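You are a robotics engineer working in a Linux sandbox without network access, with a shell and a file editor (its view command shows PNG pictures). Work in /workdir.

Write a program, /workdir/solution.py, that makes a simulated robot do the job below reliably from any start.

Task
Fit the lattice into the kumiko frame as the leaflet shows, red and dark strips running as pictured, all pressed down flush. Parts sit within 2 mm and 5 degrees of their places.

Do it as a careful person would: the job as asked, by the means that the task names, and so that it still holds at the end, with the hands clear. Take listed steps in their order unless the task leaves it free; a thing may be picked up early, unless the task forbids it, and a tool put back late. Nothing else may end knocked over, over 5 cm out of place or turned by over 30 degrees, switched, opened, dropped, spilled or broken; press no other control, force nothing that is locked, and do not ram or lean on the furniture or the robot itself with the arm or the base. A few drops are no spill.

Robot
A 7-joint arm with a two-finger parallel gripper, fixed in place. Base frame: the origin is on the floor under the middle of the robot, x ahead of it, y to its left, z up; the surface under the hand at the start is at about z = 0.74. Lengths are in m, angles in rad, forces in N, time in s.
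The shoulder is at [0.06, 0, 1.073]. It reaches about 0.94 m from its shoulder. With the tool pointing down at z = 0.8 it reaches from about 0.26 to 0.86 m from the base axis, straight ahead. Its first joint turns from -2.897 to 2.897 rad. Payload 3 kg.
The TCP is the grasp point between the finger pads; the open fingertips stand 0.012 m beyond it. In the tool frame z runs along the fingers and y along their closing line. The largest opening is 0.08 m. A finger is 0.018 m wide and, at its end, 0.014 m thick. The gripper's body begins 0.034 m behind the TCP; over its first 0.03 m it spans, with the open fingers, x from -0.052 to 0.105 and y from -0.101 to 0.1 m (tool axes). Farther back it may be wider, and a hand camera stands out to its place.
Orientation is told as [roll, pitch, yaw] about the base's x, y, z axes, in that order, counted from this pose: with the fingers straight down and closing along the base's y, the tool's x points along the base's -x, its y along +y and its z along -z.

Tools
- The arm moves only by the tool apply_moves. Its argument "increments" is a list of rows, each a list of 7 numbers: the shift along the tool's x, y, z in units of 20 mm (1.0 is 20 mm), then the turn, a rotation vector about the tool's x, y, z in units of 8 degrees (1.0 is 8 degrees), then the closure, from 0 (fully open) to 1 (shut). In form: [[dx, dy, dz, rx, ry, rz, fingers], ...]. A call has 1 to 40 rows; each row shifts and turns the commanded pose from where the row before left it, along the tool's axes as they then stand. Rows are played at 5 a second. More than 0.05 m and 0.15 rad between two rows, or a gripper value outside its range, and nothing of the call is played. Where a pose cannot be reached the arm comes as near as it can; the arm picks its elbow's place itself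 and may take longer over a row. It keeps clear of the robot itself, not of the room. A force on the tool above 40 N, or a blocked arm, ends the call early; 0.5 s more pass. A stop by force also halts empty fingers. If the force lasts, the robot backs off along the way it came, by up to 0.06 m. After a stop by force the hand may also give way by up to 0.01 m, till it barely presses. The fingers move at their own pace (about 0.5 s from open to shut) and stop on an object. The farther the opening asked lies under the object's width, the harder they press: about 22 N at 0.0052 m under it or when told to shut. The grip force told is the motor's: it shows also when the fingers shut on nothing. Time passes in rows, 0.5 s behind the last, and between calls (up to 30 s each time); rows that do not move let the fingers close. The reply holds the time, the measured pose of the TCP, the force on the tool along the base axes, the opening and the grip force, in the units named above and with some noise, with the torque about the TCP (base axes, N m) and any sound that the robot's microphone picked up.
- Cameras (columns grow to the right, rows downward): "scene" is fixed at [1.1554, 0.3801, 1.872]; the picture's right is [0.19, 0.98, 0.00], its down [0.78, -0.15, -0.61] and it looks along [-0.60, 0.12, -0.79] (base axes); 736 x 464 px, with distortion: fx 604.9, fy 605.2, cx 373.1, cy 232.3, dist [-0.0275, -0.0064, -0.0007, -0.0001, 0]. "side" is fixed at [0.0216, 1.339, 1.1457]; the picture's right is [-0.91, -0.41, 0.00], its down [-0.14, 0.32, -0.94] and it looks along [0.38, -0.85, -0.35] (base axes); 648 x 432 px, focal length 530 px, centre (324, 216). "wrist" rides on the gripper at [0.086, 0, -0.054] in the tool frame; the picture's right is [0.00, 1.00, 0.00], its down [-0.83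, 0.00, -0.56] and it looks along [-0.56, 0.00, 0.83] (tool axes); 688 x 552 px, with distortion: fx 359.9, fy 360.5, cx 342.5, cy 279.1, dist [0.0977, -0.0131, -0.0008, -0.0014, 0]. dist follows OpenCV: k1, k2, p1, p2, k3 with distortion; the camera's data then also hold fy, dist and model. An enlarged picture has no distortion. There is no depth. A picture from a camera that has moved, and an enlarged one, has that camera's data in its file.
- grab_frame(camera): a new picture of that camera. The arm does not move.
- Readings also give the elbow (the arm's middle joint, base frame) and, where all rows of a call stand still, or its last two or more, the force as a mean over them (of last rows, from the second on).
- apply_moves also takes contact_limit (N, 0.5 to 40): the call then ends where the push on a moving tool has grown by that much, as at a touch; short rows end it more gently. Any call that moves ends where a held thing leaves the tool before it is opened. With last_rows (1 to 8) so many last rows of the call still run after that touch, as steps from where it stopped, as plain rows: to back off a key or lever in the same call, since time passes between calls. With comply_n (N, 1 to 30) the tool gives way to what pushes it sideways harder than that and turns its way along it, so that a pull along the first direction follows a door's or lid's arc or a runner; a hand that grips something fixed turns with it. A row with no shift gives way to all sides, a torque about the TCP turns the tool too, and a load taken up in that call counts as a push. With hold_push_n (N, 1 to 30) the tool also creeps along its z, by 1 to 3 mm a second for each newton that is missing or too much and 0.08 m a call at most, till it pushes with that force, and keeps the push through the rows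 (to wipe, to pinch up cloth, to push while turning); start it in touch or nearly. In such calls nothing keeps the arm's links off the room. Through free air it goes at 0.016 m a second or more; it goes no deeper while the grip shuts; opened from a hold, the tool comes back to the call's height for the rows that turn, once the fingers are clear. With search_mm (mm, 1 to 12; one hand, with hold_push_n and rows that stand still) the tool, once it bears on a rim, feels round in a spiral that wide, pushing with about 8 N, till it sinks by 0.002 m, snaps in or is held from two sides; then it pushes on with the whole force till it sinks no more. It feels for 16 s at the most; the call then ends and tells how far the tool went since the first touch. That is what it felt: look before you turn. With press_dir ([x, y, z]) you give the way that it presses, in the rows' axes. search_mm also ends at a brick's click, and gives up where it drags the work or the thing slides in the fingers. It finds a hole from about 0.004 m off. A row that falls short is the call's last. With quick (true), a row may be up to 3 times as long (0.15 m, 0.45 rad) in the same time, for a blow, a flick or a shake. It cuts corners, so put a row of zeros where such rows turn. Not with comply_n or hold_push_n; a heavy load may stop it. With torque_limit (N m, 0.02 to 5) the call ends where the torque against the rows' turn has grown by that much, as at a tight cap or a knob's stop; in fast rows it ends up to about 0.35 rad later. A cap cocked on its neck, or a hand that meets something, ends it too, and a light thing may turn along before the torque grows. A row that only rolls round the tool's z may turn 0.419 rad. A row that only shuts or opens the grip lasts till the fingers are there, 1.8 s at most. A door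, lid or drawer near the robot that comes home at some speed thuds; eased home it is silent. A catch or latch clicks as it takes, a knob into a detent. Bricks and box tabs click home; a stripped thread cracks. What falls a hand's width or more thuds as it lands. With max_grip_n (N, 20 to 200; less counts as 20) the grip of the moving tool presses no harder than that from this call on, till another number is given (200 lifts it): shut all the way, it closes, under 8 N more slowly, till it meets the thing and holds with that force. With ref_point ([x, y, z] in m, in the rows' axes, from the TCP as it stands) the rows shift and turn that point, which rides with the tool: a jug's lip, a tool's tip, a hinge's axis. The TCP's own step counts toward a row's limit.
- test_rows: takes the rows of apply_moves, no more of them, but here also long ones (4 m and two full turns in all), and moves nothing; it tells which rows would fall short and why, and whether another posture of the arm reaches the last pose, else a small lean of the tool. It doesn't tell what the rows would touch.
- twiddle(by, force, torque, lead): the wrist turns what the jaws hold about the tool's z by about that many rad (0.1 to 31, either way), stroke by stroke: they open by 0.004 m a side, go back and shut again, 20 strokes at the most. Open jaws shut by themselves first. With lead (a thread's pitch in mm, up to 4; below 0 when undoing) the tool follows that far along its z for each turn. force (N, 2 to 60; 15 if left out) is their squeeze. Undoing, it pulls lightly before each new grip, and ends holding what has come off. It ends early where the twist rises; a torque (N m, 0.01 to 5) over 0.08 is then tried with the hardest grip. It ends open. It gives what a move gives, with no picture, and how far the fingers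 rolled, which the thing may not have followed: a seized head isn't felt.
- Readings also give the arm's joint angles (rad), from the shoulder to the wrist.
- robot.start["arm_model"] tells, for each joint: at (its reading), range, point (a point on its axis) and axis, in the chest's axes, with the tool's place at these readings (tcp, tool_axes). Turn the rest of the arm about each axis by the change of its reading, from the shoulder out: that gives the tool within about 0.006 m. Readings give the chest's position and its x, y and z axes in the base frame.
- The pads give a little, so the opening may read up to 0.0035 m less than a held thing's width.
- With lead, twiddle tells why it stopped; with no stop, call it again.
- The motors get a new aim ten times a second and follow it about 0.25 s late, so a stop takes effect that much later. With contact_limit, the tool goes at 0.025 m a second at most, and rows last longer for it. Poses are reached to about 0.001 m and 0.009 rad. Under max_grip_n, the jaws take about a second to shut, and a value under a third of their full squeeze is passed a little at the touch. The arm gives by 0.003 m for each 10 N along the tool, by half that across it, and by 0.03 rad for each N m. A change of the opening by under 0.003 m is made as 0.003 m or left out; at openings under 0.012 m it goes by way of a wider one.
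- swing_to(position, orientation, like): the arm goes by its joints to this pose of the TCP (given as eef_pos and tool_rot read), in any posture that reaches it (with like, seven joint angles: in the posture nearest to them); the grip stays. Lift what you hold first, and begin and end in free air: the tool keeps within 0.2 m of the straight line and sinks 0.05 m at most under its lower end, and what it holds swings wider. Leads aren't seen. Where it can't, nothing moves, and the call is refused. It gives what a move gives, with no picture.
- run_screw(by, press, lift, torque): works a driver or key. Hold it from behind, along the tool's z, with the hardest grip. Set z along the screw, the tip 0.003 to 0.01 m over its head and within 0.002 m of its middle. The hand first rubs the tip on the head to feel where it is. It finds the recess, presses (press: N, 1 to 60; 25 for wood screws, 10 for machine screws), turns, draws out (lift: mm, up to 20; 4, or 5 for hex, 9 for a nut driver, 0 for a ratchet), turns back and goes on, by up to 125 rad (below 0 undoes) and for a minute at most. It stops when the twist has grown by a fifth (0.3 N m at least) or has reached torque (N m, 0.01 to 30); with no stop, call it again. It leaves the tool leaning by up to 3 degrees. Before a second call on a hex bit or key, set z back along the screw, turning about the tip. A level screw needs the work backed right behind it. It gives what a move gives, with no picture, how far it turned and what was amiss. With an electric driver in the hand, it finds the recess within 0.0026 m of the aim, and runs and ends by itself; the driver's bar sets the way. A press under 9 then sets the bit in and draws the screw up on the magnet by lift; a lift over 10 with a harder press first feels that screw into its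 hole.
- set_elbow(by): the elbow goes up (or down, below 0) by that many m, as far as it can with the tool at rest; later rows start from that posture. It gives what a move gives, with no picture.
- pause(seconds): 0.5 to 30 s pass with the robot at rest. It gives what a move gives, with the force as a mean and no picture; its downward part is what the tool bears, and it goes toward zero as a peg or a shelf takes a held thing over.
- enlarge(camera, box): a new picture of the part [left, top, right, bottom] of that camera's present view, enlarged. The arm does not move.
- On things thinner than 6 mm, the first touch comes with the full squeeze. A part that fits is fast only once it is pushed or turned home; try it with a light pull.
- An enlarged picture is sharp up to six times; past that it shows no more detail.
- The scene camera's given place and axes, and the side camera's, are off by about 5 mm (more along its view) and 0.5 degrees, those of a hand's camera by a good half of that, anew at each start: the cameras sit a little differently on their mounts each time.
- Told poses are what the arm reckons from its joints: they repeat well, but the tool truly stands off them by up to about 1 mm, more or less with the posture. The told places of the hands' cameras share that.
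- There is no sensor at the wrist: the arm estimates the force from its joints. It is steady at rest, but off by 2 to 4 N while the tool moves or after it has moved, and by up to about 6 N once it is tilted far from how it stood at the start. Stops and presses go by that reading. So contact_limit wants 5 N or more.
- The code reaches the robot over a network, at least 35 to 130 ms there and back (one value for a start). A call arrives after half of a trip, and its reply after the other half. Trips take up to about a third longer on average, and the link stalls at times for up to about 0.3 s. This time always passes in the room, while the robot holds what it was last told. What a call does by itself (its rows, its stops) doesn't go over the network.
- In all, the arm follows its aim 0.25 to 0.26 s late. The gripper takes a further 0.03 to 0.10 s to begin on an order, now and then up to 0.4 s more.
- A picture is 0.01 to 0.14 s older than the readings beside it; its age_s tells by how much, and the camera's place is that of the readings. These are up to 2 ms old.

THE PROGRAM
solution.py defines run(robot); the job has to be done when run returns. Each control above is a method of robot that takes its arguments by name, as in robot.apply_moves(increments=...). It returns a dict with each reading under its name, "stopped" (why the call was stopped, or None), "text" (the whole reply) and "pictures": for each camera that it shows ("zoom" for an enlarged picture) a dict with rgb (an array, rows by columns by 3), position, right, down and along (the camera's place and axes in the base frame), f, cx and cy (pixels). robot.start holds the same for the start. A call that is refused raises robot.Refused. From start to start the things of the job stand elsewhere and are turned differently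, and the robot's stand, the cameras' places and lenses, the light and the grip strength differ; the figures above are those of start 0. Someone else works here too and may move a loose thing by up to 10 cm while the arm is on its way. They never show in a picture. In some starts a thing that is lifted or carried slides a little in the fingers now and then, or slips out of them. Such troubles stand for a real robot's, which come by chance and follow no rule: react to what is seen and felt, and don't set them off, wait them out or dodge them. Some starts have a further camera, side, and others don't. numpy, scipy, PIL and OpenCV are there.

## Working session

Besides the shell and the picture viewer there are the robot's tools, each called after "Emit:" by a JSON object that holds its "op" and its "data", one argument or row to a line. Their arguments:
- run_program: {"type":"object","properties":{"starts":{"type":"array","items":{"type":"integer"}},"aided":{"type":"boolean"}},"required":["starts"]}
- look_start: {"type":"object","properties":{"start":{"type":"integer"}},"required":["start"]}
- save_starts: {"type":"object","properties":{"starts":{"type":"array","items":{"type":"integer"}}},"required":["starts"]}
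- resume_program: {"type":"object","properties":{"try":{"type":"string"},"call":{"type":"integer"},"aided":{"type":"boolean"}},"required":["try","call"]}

Start 0 reads:
clock: 0.0
eef_pos: [0.2214, 0.3378, 1.0346]
tool_rot: [0.0, 0.0, 0.0]
force: [0.0, 0.0, 0.0]
wrist_torque: [0.0, 0.0, 0.0]
finger_gap: 0.0799
gripper_force: 0.0
joint angles: [1.103, -0.494, 0.021, 2.665, 0.012, 0.97, 1.115]
elbow: [0.0238, -0.0681, 1.39]
chest position: [-0.0001, 0.0003, 1.0729]
chest axes: [[1.0, -0.0002, 0.0], [0.0002, 1.0, 0.0], [0.0, 0.0, 1.0]]
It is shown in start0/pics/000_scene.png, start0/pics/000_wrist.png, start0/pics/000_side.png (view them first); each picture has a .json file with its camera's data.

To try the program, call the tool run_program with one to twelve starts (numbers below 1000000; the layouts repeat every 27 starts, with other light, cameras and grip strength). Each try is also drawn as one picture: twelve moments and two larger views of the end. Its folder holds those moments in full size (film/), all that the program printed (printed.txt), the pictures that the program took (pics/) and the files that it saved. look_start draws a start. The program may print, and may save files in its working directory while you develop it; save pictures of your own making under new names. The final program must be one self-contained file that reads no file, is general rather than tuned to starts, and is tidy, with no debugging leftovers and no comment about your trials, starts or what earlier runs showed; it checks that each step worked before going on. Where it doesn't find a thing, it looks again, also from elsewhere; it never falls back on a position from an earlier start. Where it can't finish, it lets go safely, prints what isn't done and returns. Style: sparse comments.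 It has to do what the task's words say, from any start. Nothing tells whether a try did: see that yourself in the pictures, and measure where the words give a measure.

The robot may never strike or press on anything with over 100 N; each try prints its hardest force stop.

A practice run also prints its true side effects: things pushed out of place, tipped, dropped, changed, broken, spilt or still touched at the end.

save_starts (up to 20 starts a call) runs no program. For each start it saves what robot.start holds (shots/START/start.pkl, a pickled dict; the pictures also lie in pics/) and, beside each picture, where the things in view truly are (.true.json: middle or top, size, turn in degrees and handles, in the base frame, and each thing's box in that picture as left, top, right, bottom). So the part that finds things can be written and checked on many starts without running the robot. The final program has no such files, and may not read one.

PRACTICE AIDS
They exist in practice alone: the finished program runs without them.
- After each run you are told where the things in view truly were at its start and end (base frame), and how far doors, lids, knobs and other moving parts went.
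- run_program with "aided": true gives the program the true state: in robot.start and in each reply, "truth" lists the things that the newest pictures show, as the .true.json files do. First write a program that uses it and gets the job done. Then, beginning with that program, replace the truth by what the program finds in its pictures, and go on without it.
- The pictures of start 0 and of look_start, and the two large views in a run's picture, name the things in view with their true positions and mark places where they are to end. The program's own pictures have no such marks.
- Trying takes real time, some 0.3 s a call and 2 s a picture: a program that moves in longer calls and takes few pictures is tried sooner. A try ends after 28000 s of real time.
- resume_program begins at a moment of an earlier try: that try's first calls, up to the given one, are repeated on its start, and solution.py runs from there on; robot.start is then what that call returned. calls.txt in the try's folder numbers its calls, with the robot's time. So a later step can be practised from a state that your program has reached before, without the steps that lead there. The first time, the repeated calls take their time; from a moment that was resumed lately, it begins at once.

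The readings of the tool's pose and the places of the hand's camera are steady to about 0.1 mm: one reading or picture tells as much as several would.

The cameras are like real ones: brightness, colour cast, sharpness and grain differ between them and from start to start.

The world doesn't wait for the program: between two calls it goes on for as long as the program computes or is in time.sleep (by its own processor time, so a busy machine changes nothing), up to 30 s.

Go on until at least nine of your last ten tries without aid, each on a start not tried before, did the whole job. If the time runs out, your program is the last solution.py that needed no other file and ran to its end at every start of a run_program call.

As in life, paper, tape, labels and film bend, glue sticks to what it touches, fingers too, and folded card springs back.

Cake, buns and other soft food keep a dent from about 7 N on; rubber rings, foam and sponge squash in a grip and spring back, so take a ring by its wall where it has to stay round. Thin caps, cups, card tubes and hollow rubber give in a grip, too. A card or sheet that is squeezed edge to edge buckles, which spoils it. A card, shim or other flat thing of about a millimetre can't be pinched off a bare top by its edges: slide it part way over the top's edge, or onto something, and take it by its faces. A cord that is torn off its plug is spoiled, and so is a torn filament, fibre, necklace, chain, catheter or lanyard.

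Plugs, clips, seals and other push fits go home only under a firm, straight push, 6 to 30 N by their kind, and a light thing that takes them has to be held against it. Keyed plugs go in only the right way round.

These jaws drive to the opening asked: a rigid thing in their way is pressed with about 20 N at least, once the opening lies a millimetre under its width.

```bash
cd /workdir; ls -laR . | head -50; cat start0/pics/*.json; nproc; python3 -V
```

```text
.:
total 16
drwxr-xr-x  4 agent agent 4096 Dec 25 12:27 .
drwxr-xr-x 22 root  root  4096 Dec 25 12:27 ..
drwxr-xr-x  2 agent agent 4096 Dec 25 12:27 pics
drwxr-xr-x  3 agent agent 4096 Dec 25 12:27 start0

./pics:
total 8
drwxr-xr-x 2 agent agent 4096 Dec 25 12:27 .
drwxr-xr-x 4 agent agent 4096 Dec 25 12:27 ..

./start0:
total 12
drwxr-xr-x 3 agent agent 4096 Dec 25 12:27 .
drwxr-xr-x 4 agent agent 4096 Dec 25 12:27 ..
drwxr-xr-x 2 agent agent 4096 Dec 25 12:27 pics

./start0/pics:
total 1648
drwxr-xr-x 2 agent agent   4096 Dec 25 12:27 .
drwxr-xr-x 3 agent agent   4096 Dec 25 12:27 ..
-rw-r--r-- 1 agent agent    276 Jan  1  1970 000_scene.json
-rw-r--r-- 1 agent agent 546933 Jan  1  1970 000_scene.png
-rw-r--r-- 1 agent agent    198 Jan  1  1970 000_side.json
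-rw-r--r-- 1 agent agent 504712 Jan  1  1970 000_side.png
-rw-r--r-- 1 agent agent    275 Jan  1  1970 000_wrist.json
-rw-r--r-- 1 agent agent 606600 Jan  1  1970 000_wrist.png
{"position": [1.1554, 0.3801, 1.872], "right": [0.1885, 0.9821, 0.0], "down": [0.7762, -0.149, -0.6126], "along": [-0.6016, 0.1155, -0.7904], "f": 604.9, "cx": 373.1, "cy": 232.3, "fy": 605.2, "dist": [-0.0275, -0.0064, -0.0007, -0.0001, 0], "model": "radial", "age_s": 0.043}{"position": [0.0216, 1.339, 1.1457], "right": [-0.9129, -0.4082, 0.0], "down": [-0.1446, 0.3234, -0.9352], "along": [0.3817, -0.8537, -0.3542], "f": 529.6, "cx": 324.0, "cy": 216.0, "age_s": 0.032}{"position": [0.1353, 0.338, 1.0889], "right": [-0.0019, 1.0, -0.0005], "down": [0.8276, 0.0018, 0.5613], "along": [0.5613, 0.0006, -0.8276], "f": 359.9, "cx": 342.5, "cy": 279.1, "fy": 360.5, "dist": [0.0977, -0.0131, -0.0008, -0.0014, 0], "model": "radial", "age_s": 0.034}2
Python 3.13.15
```

View /workdir/start0/pics/000_scene.png

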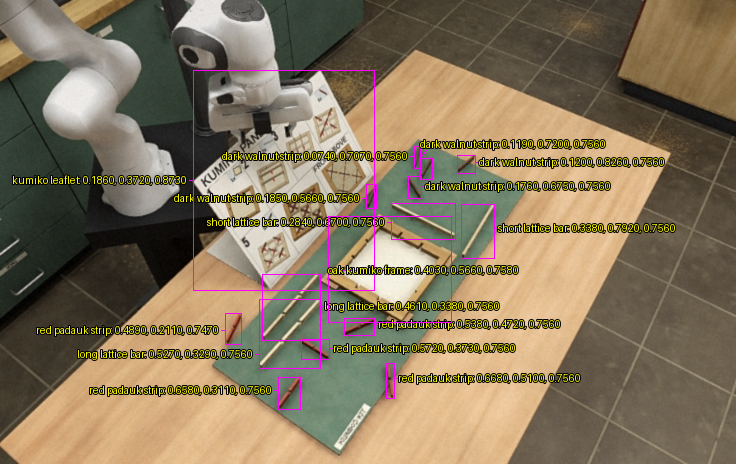

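View /workdir/start0/pics/000_wrist.png

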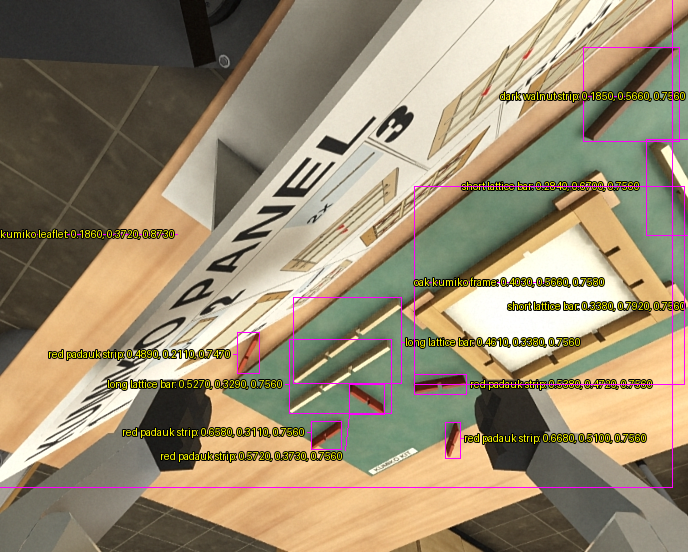

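View /workdir/start0/pics/000_side.png

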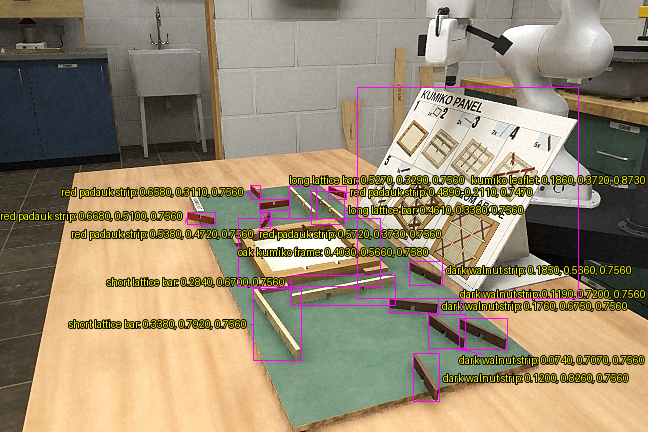

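Emit:
{"op": "save_starts", "data": {
  "starts": [0,1,2,3,4,5,6,7,8,9,10,11,12,13]
}}

```text
shots/0: start.pkl, pics/000_scene.true.json, pics/000_wrist.true.json, pics/000_side.true.json
shots/1: start.pkl, pics/000_scene.true.json, pics/000_wrist.true.json, pics/000_side.true.json
shots/2: start.pkl, pics/000_scene.true.json, pics/000_wrist.true.json, pics/000_side.true.json
shots/3: start.pkl, pics/000_scene.true.json, pics/000_wrist.true.json, pics/000_side.true.json
shots/4: start.pkl, pics/000_scene.true.json, pics/000_wrist.true.json, pics/000_side.true.json
shots/5: start.pkl, pics/000_scene.true.json, pics/000_wrist.true.json, pics/000_side.true.json
shots/6: start.pkl, pics/000_scene.true.json, pics/000_wrist.true.json, pics/000_side.true.json
shots/7: start.pkl, pics/000_scene.true.json, pics/000_wrist.true.json, pics/000_side.true.json
shots/8: start.pkl, pics/000_scene.true.json, pics/000_wrist.true.json, pics/000_side.true.json
shots/9: start.pkl, pics/000_scene.true.json, pics/000_wrist.true.json, pics/000_side.true.json
shots/10: start.pkl, pics/000_scene.true.json, pics/000_wrist.true.json, pics/000_side.true.json
shots/11: start.pkl, pics/000_scene.true.json, pics/000_wrist.true.json, pics/000_side.true.json
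shots/12: start.pkl, pics/000_scene.true.json, pics/000_wrist.true.json, pics/000_side.true.json
shots/13: start.pkl, pics/000_scene.true.json, pics/000_wrist.true.json, pics/000_side.true.json
```

Emit:
{"op": "save_starts", "data": {
  "starts": [14,15,16,17,18,19,20,21,22,23,24,25,26]
}}

```text
shots/14: start.pkl, pics/000_scene.true.json, pics/000_wrist.true.json, pics/000_side.true.json
shots/15: start.pkl, pics/000_scene.true.json, pics/000_wrist.true.json, pics/000_side.true.json
shots/16: start.pkl, pics/000_scene.true.json, pics/000_wrist.true.json, pics/000_side.true.json
shots/17: start.pkl, pics/000_scene.true.json, pics/000_wrist.true.json, pics/000_side.true.json
shots/18: start.pkl, pics/000_scene.true.json, pics/000_wrist.true.json, pics/000_side.true.json
shots/19: start.pkl, pics/000_scene.true.json, pics/000_wrist.true.json, pics/000_side.true.json
shots/20: start.pkl, pics/000_scene.true.json, pics/000_wrist.true.json, pics/000_side.true.json
shots/21: start.pkl, pics/000_scene.true.json, pics/000_wrist.true.json, pics/000_side.true.json
shots/22: start.pkl, pics/000_scene.true.json, pics/000_wrist.true.json, pics/000_side.true.json
shots/23: start.pkl, pics/000_scene.true.json, pics/000_wrist.true.json, pics/000_side.true.json
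shots/24: start.pkl, pics/000_scene.true.json, pics/000_wrist.true.json, pics/000_side.true.json
shots/25: start.pkl, pics/000_scene.true.json, pics/000_wrist.true.json, pics/000_side.true.json
shots/26: start.pkl, pics/000_scene.true.json, pics/000_wrist.true.json, pics/000_side.true.json
```

```bash
cd /workdir; ls shots/0 shots/0/pics; cat shots/0/pics/000_scene.true.json; python3 -c "
import pickle
d=pickle.load(open('shots/0/start.pkl','rb'))
for k,v in d.items():
    if k!='pictures': print(k,repr(v))
for k,v in d['pictures'].items(): print(k,{a:(b if a!='rgb' else b.shape) for a,b in v.items()})
"; pip list 2>/dev/null; free -g
```

```text
shots/0:
pics
start.pkl

shots/0/pics:
000_scene.json
000_scene.png
000_scene.true.json
000_side.json
000_side.png
000_side.true.json
000_wrist.json
000_wrist.png
000_wrist.true.json
{"time_s": 0.0, "things": [{"name": "long lattice bar", "centre": [0.461, 0.338, 0.756], "size": [0.186, 0.006, 0.015], "yaw": -45.0, "tilt": 0, "foot_top_z": [0.749, 0.764], "box": [262, 274, 320, 340]}, {"name": "short lattice bar", "centre": [0.338, 0.792, 0.756], "size": [0.172, 0.006, 0.015], "yaw": 139.0, "tilt": 0, "foot_top_z": [0.749, 0.764], "box": [461, 204, 494, 258]}, {"name": "long lattice bar", "centre": [0.527, 0.329, 0.756], "size": [0.186, 0.006, 0.015], "yaw": 133.0, "tilt": 0, "foot_top_z": [0.749, 0.764], "box": [259, 299, 320, 368]}, {"name": "short lattice bar", "centre": [0.284, 0.67, 0.756], "size": [0.172, 0.006, 0.015], "yaw": 46.0, "tilt": 0, "foot_top_z": [0.749, 0.764], "box": [391, 203, 455, 239]}, {"name": "red padauk strip", "centre": [0.572, 0.373, 0.756], "size": [0.07, 0.005, 0.015], "yaw": 46.0, "tilt": 0, "foot_top_z": [0.749, 0.764], "box": [301, 339, 329, 359]}, {"name": "dark walnut strip", "centre": [0.12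, 0.826, 0.756], "size": [0.07, 0.005, 0.015], "yaw": -54.0, "tilt": 0, "foot_top_z": [0.749, 0.764], "box": [457, 155, 475, 173]}, {"name": "red padauk strip", "centre": [0.489, 0.211, 0.747], "size": [0.07, 0.005, 0.015], "yaw": 153.0, "tilt": 0, "foot_top_z": [0.74, 0.755], "box": [225, 313, 241, 344]}, {"name": "dark walnut strip", "centre": [0.185, 0.566, 0.756], "size": [0.07, 0.005, 0.015], "yaw": 152.0, "tilt": 0, "foot_top_z": [0.749, 0.764], "box": [366, 184, 376, 208]}, {"name": "red padauk strip", "centre": [0.658, 0.311, 0.756], "size": [0.07, 0.005, 0.015], "yaw": -42.0, "tilt": 0, "foot_top_z": [0.749, 0.764], "box": [278, 377, 300, 409]}, {"name": "dark walnut strip", "centre": [0.074, 0.707, 0.756], "size": [0.07, 0.005, 0.015], "yaw": -23.0, "tilt": 0, "foot_top_z": [0.749, 0.764], "box": [414, 146, 420, 168]}, {"name": "red padauk strip", "centre": [0.668, 0.51, 0.756], "size": [0.07, 0.005, 0.015], "yaw": 177.0, "tilt": 0, "foot_top_z": [0.749, 0.764], "box": [386, 363, 394, 398]}, {"name": "dark walnut strip", "centre": [0.176, 0.675, 0.756], "size": [0.07, 0.005, 0.015], "yaw": -168.0, "tilt": 0, "foot_top_z": [0.749, 0.764], "box": [408, 176, 421, 198]}, {"name": "red padauk strip", "centre": [0.538, 0.472, 0.756], "size": [0.07, 0.005, 0.015], "yaw": 106.0, "tilt": 0, "foot_top_z": [0.749, 0.764], "box": [344, 318, 374, 335]}, {"name": "dark walnut strip", "centre": [0.119, 0.72, 0.756], "size": [0.07, 0.005, 0.015], "yaw": 144.0, "tilt": 0, "foot_top_z": [0.749, 0.764], "box": [420, 158, 432, 179]}, {"name": "kumiko leaflet", "centre": [0.186, 0.372, 0.873], "size": [0.42, 0.193, 0.265], "yaw": 136.0, "tilt": 0, "foot_top_z": [0.74, 1.005], "box": [193, 70, 374, 290]}, {"name": "oak kumiko frame", "centre": [0.403, 0.566, 0.758], "size": [0.21, 0.194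, 0.018], "yaw": 135.0, "tilt": 0, "foot_top_z": [0.749, 0.767], "box": [328, 216, 451, 322]}]}stopped None
text 'clock: 0.0\neef_pos: [0.2214, 0.3378, 1.0346]\ntool_rot: [0.0, 0.0, 0.0]\nforce: [0.0, 0.0, 0.0]\nwrist_torque: [0.0, 0.0, 0.0]\nfinger_gap: 0.0799\ngripper_force: 0.0\njoint angles: [1.103, -0.494, 0.021, 2.665, 0.012, 0.97, 1.115]\nelbow: [0.0238, -0.0681, 1.39]\nchest position: [-0.0001, 0.0003, 1.0729]\nchest axes: [[1.0, -0.0002, 0.0], [0.0002, 1.0, 0.0], [0.0, 0.0, 1.0]]'
clock 0.0
eef_pos [0.2214, 0.3378, 1.0346]
tool_rot [0.0, 0.0, 0.0]
force [0.0, 0.0, 0.0]
wrist_torque [0.0, 0.0, 0.0]
finger_gap 0.0799
gripper_force 0.0
joint angles [1.103, -0.494, 0.021, 2.665, 0.012, 0.97, 1.115]
elbow [0.0238, -0.0681, 1.39]
chest position [-0.0001, 0.0003, 1.0729]
chest axes [[1.0, -0.0002, 0.0], [0.0002, 1.0, 0.0], [0.0, 0.0, 1.0]]
arm_model {'at': [1.10375, -0.49393, 0.02112, 2.66442, 0.01187, 0.9711, 1.11474], 'range': [[-2.86234, 2.86234], [-1.72788, 1.72788], [-2.86234, 2.86234], [0.10472, 3.03687], [-2.86234, 2.86234], [-0.57596, 3.12414], [-3.64774, 2.07694]], 'point': [[0.06, 0.0, 0.0], [0.06, 0.0, 0.0], [-0.0075, -0.1338, 0.2782], [0.0237, -0.0682, 0.3173], [0.1826, 0.2588, 0.1687], [0.1826, 0.2588, 0.1687], [0.2213, 0.3379, 0.0617]], 'axis': [[0.0, 0.0, 1.0], [-0.8929, 0.4502, 0.0], [-0.2135, -0.4234, 0.8804], [-0.9011, 0.4335, -0.01], [0.363, 0.7415, -0.5643], [-0.8982, 0.4396, -0.0002], [0.0002, 0.0, -1.0]], 'slides': [False, False, False, False, False, False, False], 'tcp': [0.2214, 0.3379, -0.0383], 'tool_axes': [[-1.0, -0.001, -0.0002], [-0.001, 1.0, 0.0], [0.0002, 0.0, -1.0]]}
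scene {'position': array([1.1554, 0.3801, 1.872 ]), 'right': array([0.1885, 0.9821, 0.    ]), 'down': array([ 0.7762, -0.149 , -0.6126]), 'along': array([-0.6016,  0.1155, -0.7904]), 'f': 604.9, 'cx': 373.1, 'cy': 232.3, 'fy': 605.2, 'dist': array([-0.0275, -0.0064, -0.0007, -0.0001,  0.    ]), 'model': 'radial', 'age_s': 0.043, 'rgb': (464, 736, 3)}
wrist {'position': array([0.1353, 0.338 , 1.0889]), 'right': array([-1.9e-03,  1.0e+00, -5.0e-04]), 'down': array([0.8276, 0.0018, 0.5613]), 'along': array([ 5.613e-01,  6.000e-04, -8.276e-01]), 'f': 359.9, 'cx': 342.5, 'cy': 279.1, 'fy': 360.5, 'dist': array([ 0.0977, -0.0131, -0.0008, -0.0014,  0.    ]), 'model': 'radial', 'age_s': 0.034, 'rgb': (552, 688, 3)}
side {'position': array([0.0216, 1.339 , 1.1457]), 'right': array([-0.9129, -0.4082,  0.    ]), 'down': array([-0.1446,  0.3234, -0.9352]), 'along': array([ 0.3817, -0.8537, -0.3542]), 'f': 529.6, 'cx': 324.0, 'cy': 216.0, 'age_s': 0.032, 'rgb': (432, 648, 3)}
               total        used        free      shared  buff/cache   available
Mem:               3           0           3           0           0           3
Swap:              0           0           0
```

```bash
cd /workdir; cat > /tmp/a.py <<'E'
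import pickle,json,numpy as np,cv2
for s in range(27):
    d=pickle.load(open(f'shots/{s}/start.pkl','rb'))
    T={}
    for c in d['pictures']:
        for t in json.load(open(f'shots/{s}/pics/000_{c}.true.json'))['things']:
            T[(t['name'],tuple(t['centre']))]=t
    print(s,d['eef_pos'],d['tool_rot'],list(d['pictures']),d['pictures']['scene']['position'],d['chest position'],d['arm_model']['point'][0])
    from collections import Counter
    print('   ',dict(Counter((t['name'],tuple(t['size'])) for t in T.values())))
    for t in T.values():
        if 'frame' in t['name'] or 'leaflet' in t['name']: print('    ',t['name'],t['centre'],t['yaw'],t['foot_top_z'])
    r=[np.hypot(t['centre'][0]-.06,t['centre'][1]) for t in T.values() if 'leaf' not in t['name']]
    print('    r',min(r),max(r),set((t['tilt'],t['centre'][2]) for t in T.values()))
ims=[pickle.load(open(f'shots/{s}/start.pkl','rb'))['pictures']['scene']['rgb'] for s in range(27)]
print(set(i.shape for i in ims))
for k in range(3):
    L=[cv2.resize(i,(736,464)) for i in ims[k*9:k*9+9]]
    m=np.vstack([np.hstack(L[i*3:i*3+3]) for i in range(3)])
    cv2.imwrite(f'/tmp/m{k}.png',m[:,:,::-1])
E
python3 /tmp/a.py; python3 -c "import cv2,scipy,numpy;print(cv2.__version__,scipy.__version__,numpy.__version__)"
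```

```text
0 [0.2214, 0.3378, 1.0346] [0.0, 0.0, 0.0] ['scene', 'wrist', 'side'] [1.1554 0.3801 1.872 ] [-0.0001, 0.0003, 1.0729] [0.06, 0.0, 0.0]
    {('long lattice bar', (0.186, 0.006, 0.015)): 2, ('short lattice bar', (0.172, 0.006, 0.015)): 2, ('red padauk strip', (0.07, 0.005, 0.015)): 5, ('dark walnut strip', (0.07, 0.005, 0.015)): 5, ('kumiko leaflet', (0.42, 0.193, 0.265)): 1, ('oak kumiko frame', (0.21, 0.194, 0.018)): 1}
     kumiko leaflet [0.186, 0.372, 0.873] 136.0 [0.74, 1.005]
     oak kumiko frame [0.403, 0.566, 0.758] 135.0 [0.749, 0.767]
    r 0.47808158299604053 0.8393735759481591 {(0, 0.756), (0, 0.747), (0, 0.758), (0, 0.873)}
1 [0.2364, 0.4957, 0.9909] [0.0, 0.0, 0.0] ['scene', 'wrist', 'side'] [0.2622 1.0442 1.5905] [-0.0001, 0.0, 1.0731] [0.06, 0.0, 0.0]
    {('long lattice bar', (0.186, 0.006, 0.015)): 2, ('short lattice bar', (0.172, 0.006, 0.015)): 2, ('red padauk strip', (0.07, 0.005, 0.015)): 5, ('dark walnut strip', (0.07, 0.005, 0.015)): 5, ('kumiko leaflet', (0.42, 0.193, 0.265)): 1, ('oak kumiko frame', (0.21, 0.194, 0.018)): 1}
     kumiko leaflet [0.273, 0.294, 0.873] 135.0 [0.74, 1.005]
     oak kumiko frame [0.474, 0.495, 0.758] 135.0 [0.749, 0.767]
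    r 0.5156141968565257 0.8627131620648893 {(11, 0.754), (0, 0.756), (0, 0.758), (0, 0.873)}
2 [0.4, 0.1437, 1.0367] [0.0, 0.0, 0.0] ['scene', 'wrist', 'side'] [1.5303 0.1898 1.634 ] [0.0002, 0.0002, 1.0729] [0.06, 0.0, 0.0]
    {('long lattice bar', (0.186, 0.006, 0.015)): 2, ('short lattice bar', (0.172, 0.006, 0.015)): 2, ('red padauk strip', (0.07, 0.005, 0.015)): 5, ('dark walnut strip', (0.07, 0.005, 0.015)): 5, ('kumiko leaflet', (0.42, 0.193, 0.265)): 1, ('oak kumiko frame', (0.21, 0.194, 0.018)): 1}
     kumiko leaflet [0.327, 0.23, 0.873] 134.0 [0.74, 1.005]
     oak kumiko frame [0.544, 0.424, 0.758] 135.0 [0.749, 0.767]
    r 0.5389359887778882 0.8586617494683224 {(0, 0.756), (0, 0.758), (100, 0.75), (0, 0.873)}
3 [0.3964, -0.076, 1.0461] [0.0, 0.0, 0.0] ['scene', 'wrist', 'side'] [1.1272 0.2538 1.5531] [-0.0, 0.0, 1.0731] [0.06, 0.0, 0.0]
    {('long lattice bar', (0.186, 0.006, 0.015)): 2, ('short lattice bar', (0.172, 0.006, 0.015)): 2, ('red padauk strip', (0.07, 0.005, 0.015)): 5, ('dark walnut strip', (0.07, 0.005, 0.015)): 5, ('kumiko leaflet', (0.42, 0.193, 0.265)): 1}
     kumiko leaflet [0.347, 0.211, 0.873] 137.0 [0.74, 1.005]
    r 0.5291323085958748 0.8112219178498569 {(0, 0.756), (5, 0.755), (101, 0.749), (0, 0.873)}
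4 [0.4743, -0.0102, 1.0221] [-0.002, -0.002, 0.0] ['scene', 'wrist', 'side'] [ 0.2476 -0.6769  1.5056] [0.0, -0.0, 1.0729] [0.06, 0.0, 0.0]
    {('long lattice bar', (0.186, 0.006, 0.015)): 2, ('short lattice bar', (0.172, 0.006, 0.015)): 2, ('red padauk strip', (0.07, 0.005, 0.015)): 5, ('dark walnut strip', (0.07, 0.005, 0.015)): 5, ('oak kumiko frame', (0.21, 0.194, 0.018)): 1, ('kumiko kit board', (0.8, 0.32, 0.017)): 1}
     oak kumiko frame [0.665, -0.065, 0.758] -90.0 [0.749, 0.767]
    r 0.4985198090347063 0.8441919213069976 {(0, 0.748), (0, 0.756), (12, 0.754), (99, 0.749), (0, 0.758)}
5 [0.434, -0.291, 1.0824] [0.006, -0.003, -0.007] ['scene', 'wrist', 'side'] [-0.0772  0.695   1.7436] [0.0, -0.0, 1.073] [0.06, 0.0, 0.0]
    {('long lattice bar', (0.186, 0.006, 0.015)): 2, ('short lattice bar', (0.172, 0.006, 0.015)): 2, ('red padauk strip', (0.07, 0.005, 0.015)): 5, ('dark walnut strip', (0.07, 0.005, 0.015)): 5}
    r 0.5167223625894276 0.8535625343230572 {(0, 0.756)}
6 [0.393, 0.2957, 0.9986] [-0.002, 0.0, 0.002] ['scene', 'wrist', 'side'] [ 0.2733 -0.4343  1.6413] [0.0, -0.0, 1.0731] [0.06, 0.0, 0.0]
    {('long lattice bar', (0.186, 0.006, 0.015)): 2, ('short lattice bar', (0.172, 0.006, 0.015)): 2, ('red padauk strip', (0.07, 0.005, 0.015)): 5, ('dark walnut strip', (0.07, 0.005, 0.015)): 5}
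    r 0.5862849136725249 0.8618456938454818 {(0, 0.756)}
7 [0.4896, 0.012, 1.0951] [0.0, 0.0, 0.0] ['scene', 'wrist', 'side'] [1.1601 0.2756 1.6495] [0.0001, -0.0, 1.0731] [0.06, 0.0, 0.0]
    {('long lattice bar', (0.186, 0.006, 0.015)): 2, ('short lattice bar', (0.172, 0.006, 0.015)): 2, ('red padauk strip', (0.07, 0.005, 0.015)): 5, ('dark walnut strip', (0.07, 0.005, 0.015)): 5, ('kumiko leaflet', (0.42, 0.193, 0.265)): 1}
     kumiko leaflet [0.319, 0.24, 0.873] 134.0 [0.74, 1.005]
    r 0.4800208328812407 0.8298734843336061 {(0, 0.756), (0, 0.873), (96, 0.748)}
8 [0.3732, -0.1561, 1.0124] [0.0, 0.0, 0.0] ['scene', 'wrist', 'side'] [0.2647 0.5422 1.4419] [0.0, -0.0, 1.073] [0.06, 0.0, 0.0]
    {('long lattice bar', (0.186, 0.006, 0.015)): 2, ('short lattice bar', (0.172, 0.006, 0.015)): 2, ('red padauk strip', (0.07, 0.005, 0.015)): 5, ('dark walnut strip', (0.07, 0.005, 0.015)): 5, ('oak kumiko frame', (0.21, 0.194, 0.018)): 1, ('kumiko kit board', (0.8, 0.32, 0.017)): 1}
     oak kumiko frame [0.715, -0.115, 0.758] -90.0 [0.749, 0.767]
    r 0.5370335185069923 0.8250793901195205 {(0, 0.756), (0, 0.758), (0, 0.748)}
9 [0.3916, 0.1222, 1.0946] [-0.002, 0.002, 0.001] ['scene', 'wrist', 'side'] [1.1689 0.4537 1.4903] [0.0001, 0.0001, 1.0731] [0.06, 0.0, 0.0]
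    {('long lattice bar', (0.186, 0.006, 0.015)): 2, ('short lattice bar', (0.172, 0.006, 0.015)): 2, ('red padauk strip', (0.07, 0.005, 0.015)): 5, ('dark walnut strip', (0.07, 0.005, 0.015)): 5, ('kumiko leaflet', (0.42, 0.193, 0.265)): 1}
     kumiko leaflet [0.255, 0.303, 0.873] 135.0 [0.74, 1.005]
    r 0.48678537365044156 0.8580378779517837 {(0, 0.756), (5, 0.755), (90, 0.742), (0, 0.873)}
10 [0.441, -0.2529, 1.0144] [0.0, 0.0, 0.0] ['scene', 'wrist', 'side'] [0.3543 0.7283 1.4038] [0.0001, -0.0, 1.0729] [0.06, 0.0, 0.0]
    {('long lattice bar', (0.186, 0.006, 0.015)): 2, ('short lattice bar', (0.172, 0.006, 0.015)): 2, ('red padauk strip', (0.07, 0.005, 0.015)): 5, ('dark walnut strip', (0.07, 0.005, 0.015)): 5, ('oak kumiko frame', (0.21, 0.194, 0.018)): 1, ('kumiko kit board', (0.8, 0.32, 0.017)): 1}
     oak kumiko frame [0.665, -0.065, 0.758] -90.0 [0.749, 0.767]
    r 0.4520497760202962 0.8689171421948124 {(0, 0.748), (0, 0.756), (0, 0.747), (0, 0.758), (90, 0.742)}
11 [0.3829, 0.3831, 1.0797] [0.0, 0.002, 0.0] ['scene', 'wrist', 'side'] [ 0.0742 -0.8072  1.7497] [0.0001, -0.0, 1.0729] [0.06, 0.0, 0.0]
    {('long lattice bar', (0.186, 0.006, 0.015)): 2, ('short lattice bar', (0.172, 0.006, 0.015)): 2, ('red padauk strip', (0.07, 0.005, 0.015)): 5, ('dark walnut strip', (0.07, 0.005, 0.015)): 5}
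    r 0.4728826492904979 0.8374055170584919 {(0, 0.756), (0, 0.747), (90, 0.742)}
12 [0.3463, 0.3405, 1.0697] [0.0, 0.002, 0.0] ['scene', 'wrist', 'side'] [1.3227 0.3331 1.4514] [0.0001, 0.0002, 1.073] [0.06, 0.0, 0.0]
    {('long lattice bar', (0.186, 0.006, 0.015)): 2, ('short lattice bar', (0.172, 0.006, 0.015)): 2, ('red padauk strip', (0.07, 0.005, 0.015)): 5, ('dark walnut strip', (0.07, 0.005, 0.015)): 5, ('kumiko leaflet', (0.42, 0.193, 0.265)): 1, ('oak kumiko frame', (0.21, 0.194, 0.018)): 1}
     kumiko leaflet [0.345, 0.219, 0.873] 134.0 [0.74, 1.005]
     oak kumiko frame [0.544, 0.424, 0.758] 135.0 [0.749, 0.767]
    r 0.5078287112796991 0.8445620166689951 {(0, 0.756), (0, 0.758), (0, 0.873)}
13 [0.4268, 0.1688, 1.0918] [0.0, 0.0, 0.0] ['scene', 'wrist', 'side'] [1.3849 0.1343 1.6953] [0.0, -0.0001, 1.0728] [0.06, 0.0, 0.0]
    {('long lattice bar', (0.186, 0.006, 0.015)): 2, ('short lattice bar', (0.172, 0.006, 0.015)): 2, ('red padauk strip', (0.07, 0.005, 0.015)): 5, ('dark walnut strip', (0.07, 0.005, 0.015)): 5, ('kumiko leaflet', (0.42, 0.193, 0.265)): 1}
     kumiko leaflet [0.26, 0.303, 0.873] 136.0 [0.74, 1.005]
    r 0.5112690094265444 0.839410507439596 {(0, 0.756), (90, 0.742), (0, 0.873)}
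14 [0.447, 0.0605, 1.0832] [0.002, 0.0, -0.002] ['scene', 'wrist', 'side'] [-0.1102 -0.8814  1.6449] [-0.0002, 0.0001, 1.0731] [0.06, 0.0, 0.0]
    {('long lattice bar', (0.186, 0.006, 0.015)): 2, ('short lattice bar', (0.172, 0.006, 0.015)): 2, ('red padauk strip', (0.07, 0.005, 0.015)): 5, ('dark walnut strip', (0.07, 0.005, 0.015)): 5, ('oak kumiko frame', (0.21, 0.194, 0.018)): 1, ('kumiko kit board', (0.8, 0.32, 0.017)): 1}
     oak kumiko frame [0.665, -0.115, 0.758] -90.0 [0.749, 0.767]
    r 0.514 0.8754273242251466 {(0, 0.756), (0, 0.758), (0, 0.748)}
15 [0.1546, 0.4334, 1.0407] [0.0, 0.0, 0.0] ['scene', 'wrist', 'side'] [0.1862 1.382  1.7783] [0.0002, 0.0001, 1.073] [0.06, 0.0, 0.0]
    {('long lattice bar', (0.186, 0.006, 0.015)): 2, ('short lattice bar', (0.172, 0.006, 0.015)): 2, ('red padauk strip', (0.07, 0.005, 0.015)): 5, ('dark walnut strip', (0.07, 0.005, 0.015)): 5, ('kumiko leaflet', (0.42, 0.193, 0.265)): 1, ('oak kumiko frame', (0.21, 0.194, 0.018)): 1}
     kumiko leaflet [0.273, 0.294, 0.873] 135.0 [0.74, 1.005]
     oak kumiko frame [0.474, 0.495, 0.758] 135.0 [0.749, 0.767]
    r 0.5665589113234387 0.8391722111700316 {(0, 0.756), (0, 0.758), (0, 0.873)}
16 [0.4626, -0.2236, 1.0792] [0.002, 0.0, 0.004] ['scene', 'wrist', 'side'] [0.393  0.6492 1.4811] [0.0001, 0.0002, 1.073] [0.06, 0.0, 0.0]
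    {('long lattice bar', (0.186, 0.006, 0.015)): 2, ('short lattice bar', (0.172, 0.006, 0.015)): 2, ('red padauk strip', (0.07, 0.005, 0.015)): 5, ('dark walnut strip', (0.07, 0.005, 0.015)): 5, ('oak kumiko frame', (0.21, 0.194, 0.018)): 1}
     oak kumiko frame [0.715, -0.065, 0.758] -90.0 [0.749, 0.767]
    r 0.5110772935672255 0.8736503877410002 {(0, 0.756), (97, 0.748), (96, 0.749), (0, 0.758)}
17 [0.4096, -0.0823, 1.085] [0.002, 0.0, -0.002] ['scene', 'wrist', 'side'] [0.3543 0.3824 1.7224] [-0.0001, 0.0001, 1.073] [0.06, 0.0, 0.0]
    {('long lattice bar', (0.186, 0.006, 0.015)): 2, ('short lattice bar', (0.172, 0.006, 0.015)): 2, ('red padauk strip', (0.07, 0.005, 0.015)): 5, ('dark walnut strip', (0.07, 0.005, 0.015)): 5, ('oak kumiko frame', (0.21, 0.194, 0.018)): 1, ('kumiko kit board', (0.8, 0.32, 0.017)): 1}
     oak kumiko frame [0.665, -0.115, 0.758] -90.0 [0.749, 0.767]
    r 0.4729111967378231 0.8450047337145515 {(0, 0.756), (7, 0.756), (0, 0.758), (0, 0.748)}
18 [0.4812, -0.001, 1.0286] [0.0, 0.0, 0.0] ['scene', 'wrist', 'side'] [1.0269 0.2356 1.6236] [0.0001, -0.0002, 1.0729] [0.06, 0.0, 0.0]
    {('long lattice bar', (0.186, 0.006, 0.015)): 2, ('short lattice bar', (0.172, 0.006, 0.015)): 2, ('red padauk strip', (0.07, 0.005, 0.015)): 5, ('dark walnut strip', (0.07, 0.005, 0.015)): 5, ('kumiko leaflet', (0.42, 0.193, 0.265)): 1}
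     kumiko leaflet [0.358, 0.196, 0.873] 137.0 [0.74, 1.005]
    r 0.5054552403526943 0.849421567891939 {(90, 0.743), (0, 0.756), (0, 0.873)}
19 [0.4378, -0.1546, 1.0216] [0.0, 0.002, 0.0] ['scene', 'wrist', 'side'] [0.2878 0.3261 1.6552] [0.0, -0.0001, 1.0731] [0.06, 0.0, 0.0]
    {('long lattice bar', (0.186, 0.006, 0.015)): 2, ('short lattice bar', (0.172, 0.006, 0.015)): 2, ('red padauk strip', (0.07, 0.005, 0.015)): 5, ('dark walnut strip', (0.07, 0.005, 0.015)): 5, ('oak kumiko frame', (0.21, 0.194, 0.018)): 1, ('kumiko kit board', (0.8, 0.32, 0.017)): 1}
     oak kumiko frame [0.665, -0.115, 0.758] -90.0 [0.749, 0.767]
    r 0.5002979112488878 0.8123773753619681 {(0, 0.756), (0, 0.758), (0, 0.748)}
20 [0.489, -0.1918, 1.0425] [0.0, 0.0, -0.002] ['scene', 'wrist', 'side'] [0.2155 0.4988 1.5557] [-0.0001, 0.0002, 1.0731] [0.06, 0.0, 0.0]
    {('long lattice bar', (0.186, 0.006, 0.015)): 2, ('short lattice bar', (0.172, 0.006, 0.015)): 2, ('red padauk strip', (0.07, 0.005, 0.015)): 5, ('dark walnut strip', (0.07, 0.005, 0.015)): 5, ('oak kumiko frame', (0.21, 0.194, 0.018)): 1, ('kumiko kit board', (0.8, 0.32, 0.017)): 1}
     oak kumiko frame [0.665, -0.065, 0.758] -90.0 [0.749, 0.767]
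    r 0.5170928349919384 0.8199146297023855 {(0, 0.756), (90, 0.742), (0, 0.758), (0, 0.748)}
21 [0.4414, -0.201, 1.0435] [0.0, 0.0, 0.0] ['scene', 'wrist', 'side'] [0.3035 0.3845 1.6562] [-0.0002, 0.0001, 1.0728] [0.06, 0.0, 0.0]
    {('long lattice bar', (0.186, 0.006, 0.015)): 2, ('short lattice bar', (0.172, 0.006, 0.015)): 2, ('red padauk strip', (0.07, 0.005, 0.015)): 5, ('dark walnut strip', (0.07, 0.005, 0.015)): 5, ('oak kumiko frame', (0.21, 0.194, 0.018)): 1, ('kumiko kit board', (0.8, 0.32, 0.017)): 1}
     oak kumiko frame [0.665, -0.065, 0.758] -90.0 [0.749, 0.767]
    r 0.46422085261220225 0.8237888078870701 {(0, 0.756), (15, 0.756), (0, 0.758), (0, 0.748)}
22 [0.4239, -0.0537, 1.0913] [0.0, 0.0, 0.0] ['scene', 'wrist', 'side'] [ 0.3359 -0.537   1.6784] [-0.0, 0.0001, 1.0733] [0.06, 0.0, 0.0]
    {('long lattice bar', (0.186, 0.006, 0.015)): 2, ('short lattice bar', (0.172, 0.006, 0.015)): 2, ('red padauk strip', (0.07, 0.005, 0.015)): 5, ('dark walnut strip', (0.07, 0.005, 0.015)): 5, ('oak kumiko frame', (0.21, 0.194, 0.018)): 1, ('kumiko kit board', (0.8, 0.32, 0.017)): 1}
     oak kumiko frame [0.665, -0.115, 0.758] -90.0 [0.749, 0.767]
    r 0.5013671309529575 0.8137769964799939 {(100, 0.748), (0, 0.748), (5, 0.755), (0, 0.756), (0, 0.758)}
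23 [0.1731, 0.4062, 1.0042] [0.0, -0.002, 0.005] ['scene', 'wrist', 'side'] [1.1943 0.37   1.4372] [0.0, -0.0001, 1.073] [0.06, 0.0, 0.0]
    {('long lattice bar', (0.186, 0.006, 0.015)): 2, ('short lattice bar', (0.172, 0.006, 0.015)): 2, ('red padauk strip', (0.07, 0.005, 0.015)): 5, ('dark walnut strip', (0.07, 0.005, 0.015)): 5, ('kumiko leaflet', (0.42, 0.193, 0.265)): 1, ('oak kumiko frame', (0.21, 0.194, 0.018)): 1}
     kumiko leaflet [0.273, 0.294, 0.873] 135.0 [0.74, 1.005]
     oak kumiko frame [0.474, 0.495, 0.758] 135.0 [0.749, 0.767]
    r 0.5170038684574807 0.8537312223410831 {(0, 0.756), (0, 0.758), (90, 0.742), (0, 0.873)}
24 [0.5044, -0.0693, 1.0917] [0.0, 0.0, 0.0] ['scene', 'wrist', 'side'] [0.2778 0.568  1.5596] [-0.0, 0.0, 1.0729] [0.06, 0.0, 0.0]
    {('long lattice bar', (0.186, 0.006, 0.015)): 2, ('short lattice bar', (0.172, 0.006, 0.015)): 2, ('red padauk strip', (0.07, 0.005, 0.015)): 5, ('dark walnut strip', (0.07, 0.005, 0.015)): 5, ('oak kumiko frame', (0.21, 0.194, 0.018)): 1, ('kumiko kit board', (0.8, 0.32, 0.017)): 1}
     oak kumiko frame [0.665, -0.115, 0.758] -90.0 [0.749, 0.767]
    r 0.48825608035128454 0.888844755848849 {(0, 0.748), (10, 0.753), (0, 0.756), (0, 0.758), (97, 0.749)}
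25 [0.4828, -0.111, 1.0262] [0.0, 0.0, 0.0] ['scene', 'wrist', 'side'] [0.4344 0.5429 1.4428] [0.0001, 0.0001, 1.0731] [0.06, 0.0, 0.0]
    {('long lattice bar', (0.186, 0.006, 0.015)): 2, ('short lattice bar', (0.172, 0.006, 0.015)): 2, ('red padauk strip', (0.07, 0.005, 0.015)): 5, ('dark walnut strip', (0.07, 0.005, 0.015)): 5, ('oak kumiko frame', (0.21, 0.194, 0.018)): 1, ('kumiko kit board', (0.8, 0.32, 0.017)): 1}
     oak kumiko frame [0.665, -0.115, 0.758] -90.0 [0.749, 0.767]
    r 0.5382508708771403 0.8883659156000977 {(0, 0.756), (90, 0.742), (0, 0.758), (0, 0.748)}
26 [0.4028, 0.0866, 1.0522] [0.0, 0.0, 0.0] ['scene', 'wrist', 'side'] [1.1927 0.2649 1.4455] [-0.0, 0.0002, 1.0731] [0.06, 0.0, 0.0]
    {('long lattice bar', (0.186, 0.006, 0.015)): 2, ('short lattice bar', (0.172, 0.006, 0.015)): 2, ('red padauk strip', (0.07, 0.005, 0.015)): 5, ('dark walnut strip', (0.07, 0.005, 0.015)): 5, ('kumiko leaflet', (0.42, 0.193, 0.265)): 1}
     kumiko leaflet [0.261, 0.295, 0.873] 135.0 [0.74, 1.005]
    r 0.5149650473575853 0.8572100092742735 {(100, 0.749), (0, 0.756), (0, 0.873)}
{(464, 736, 3)}
4.12.0 1.16.1 2.3.5
```

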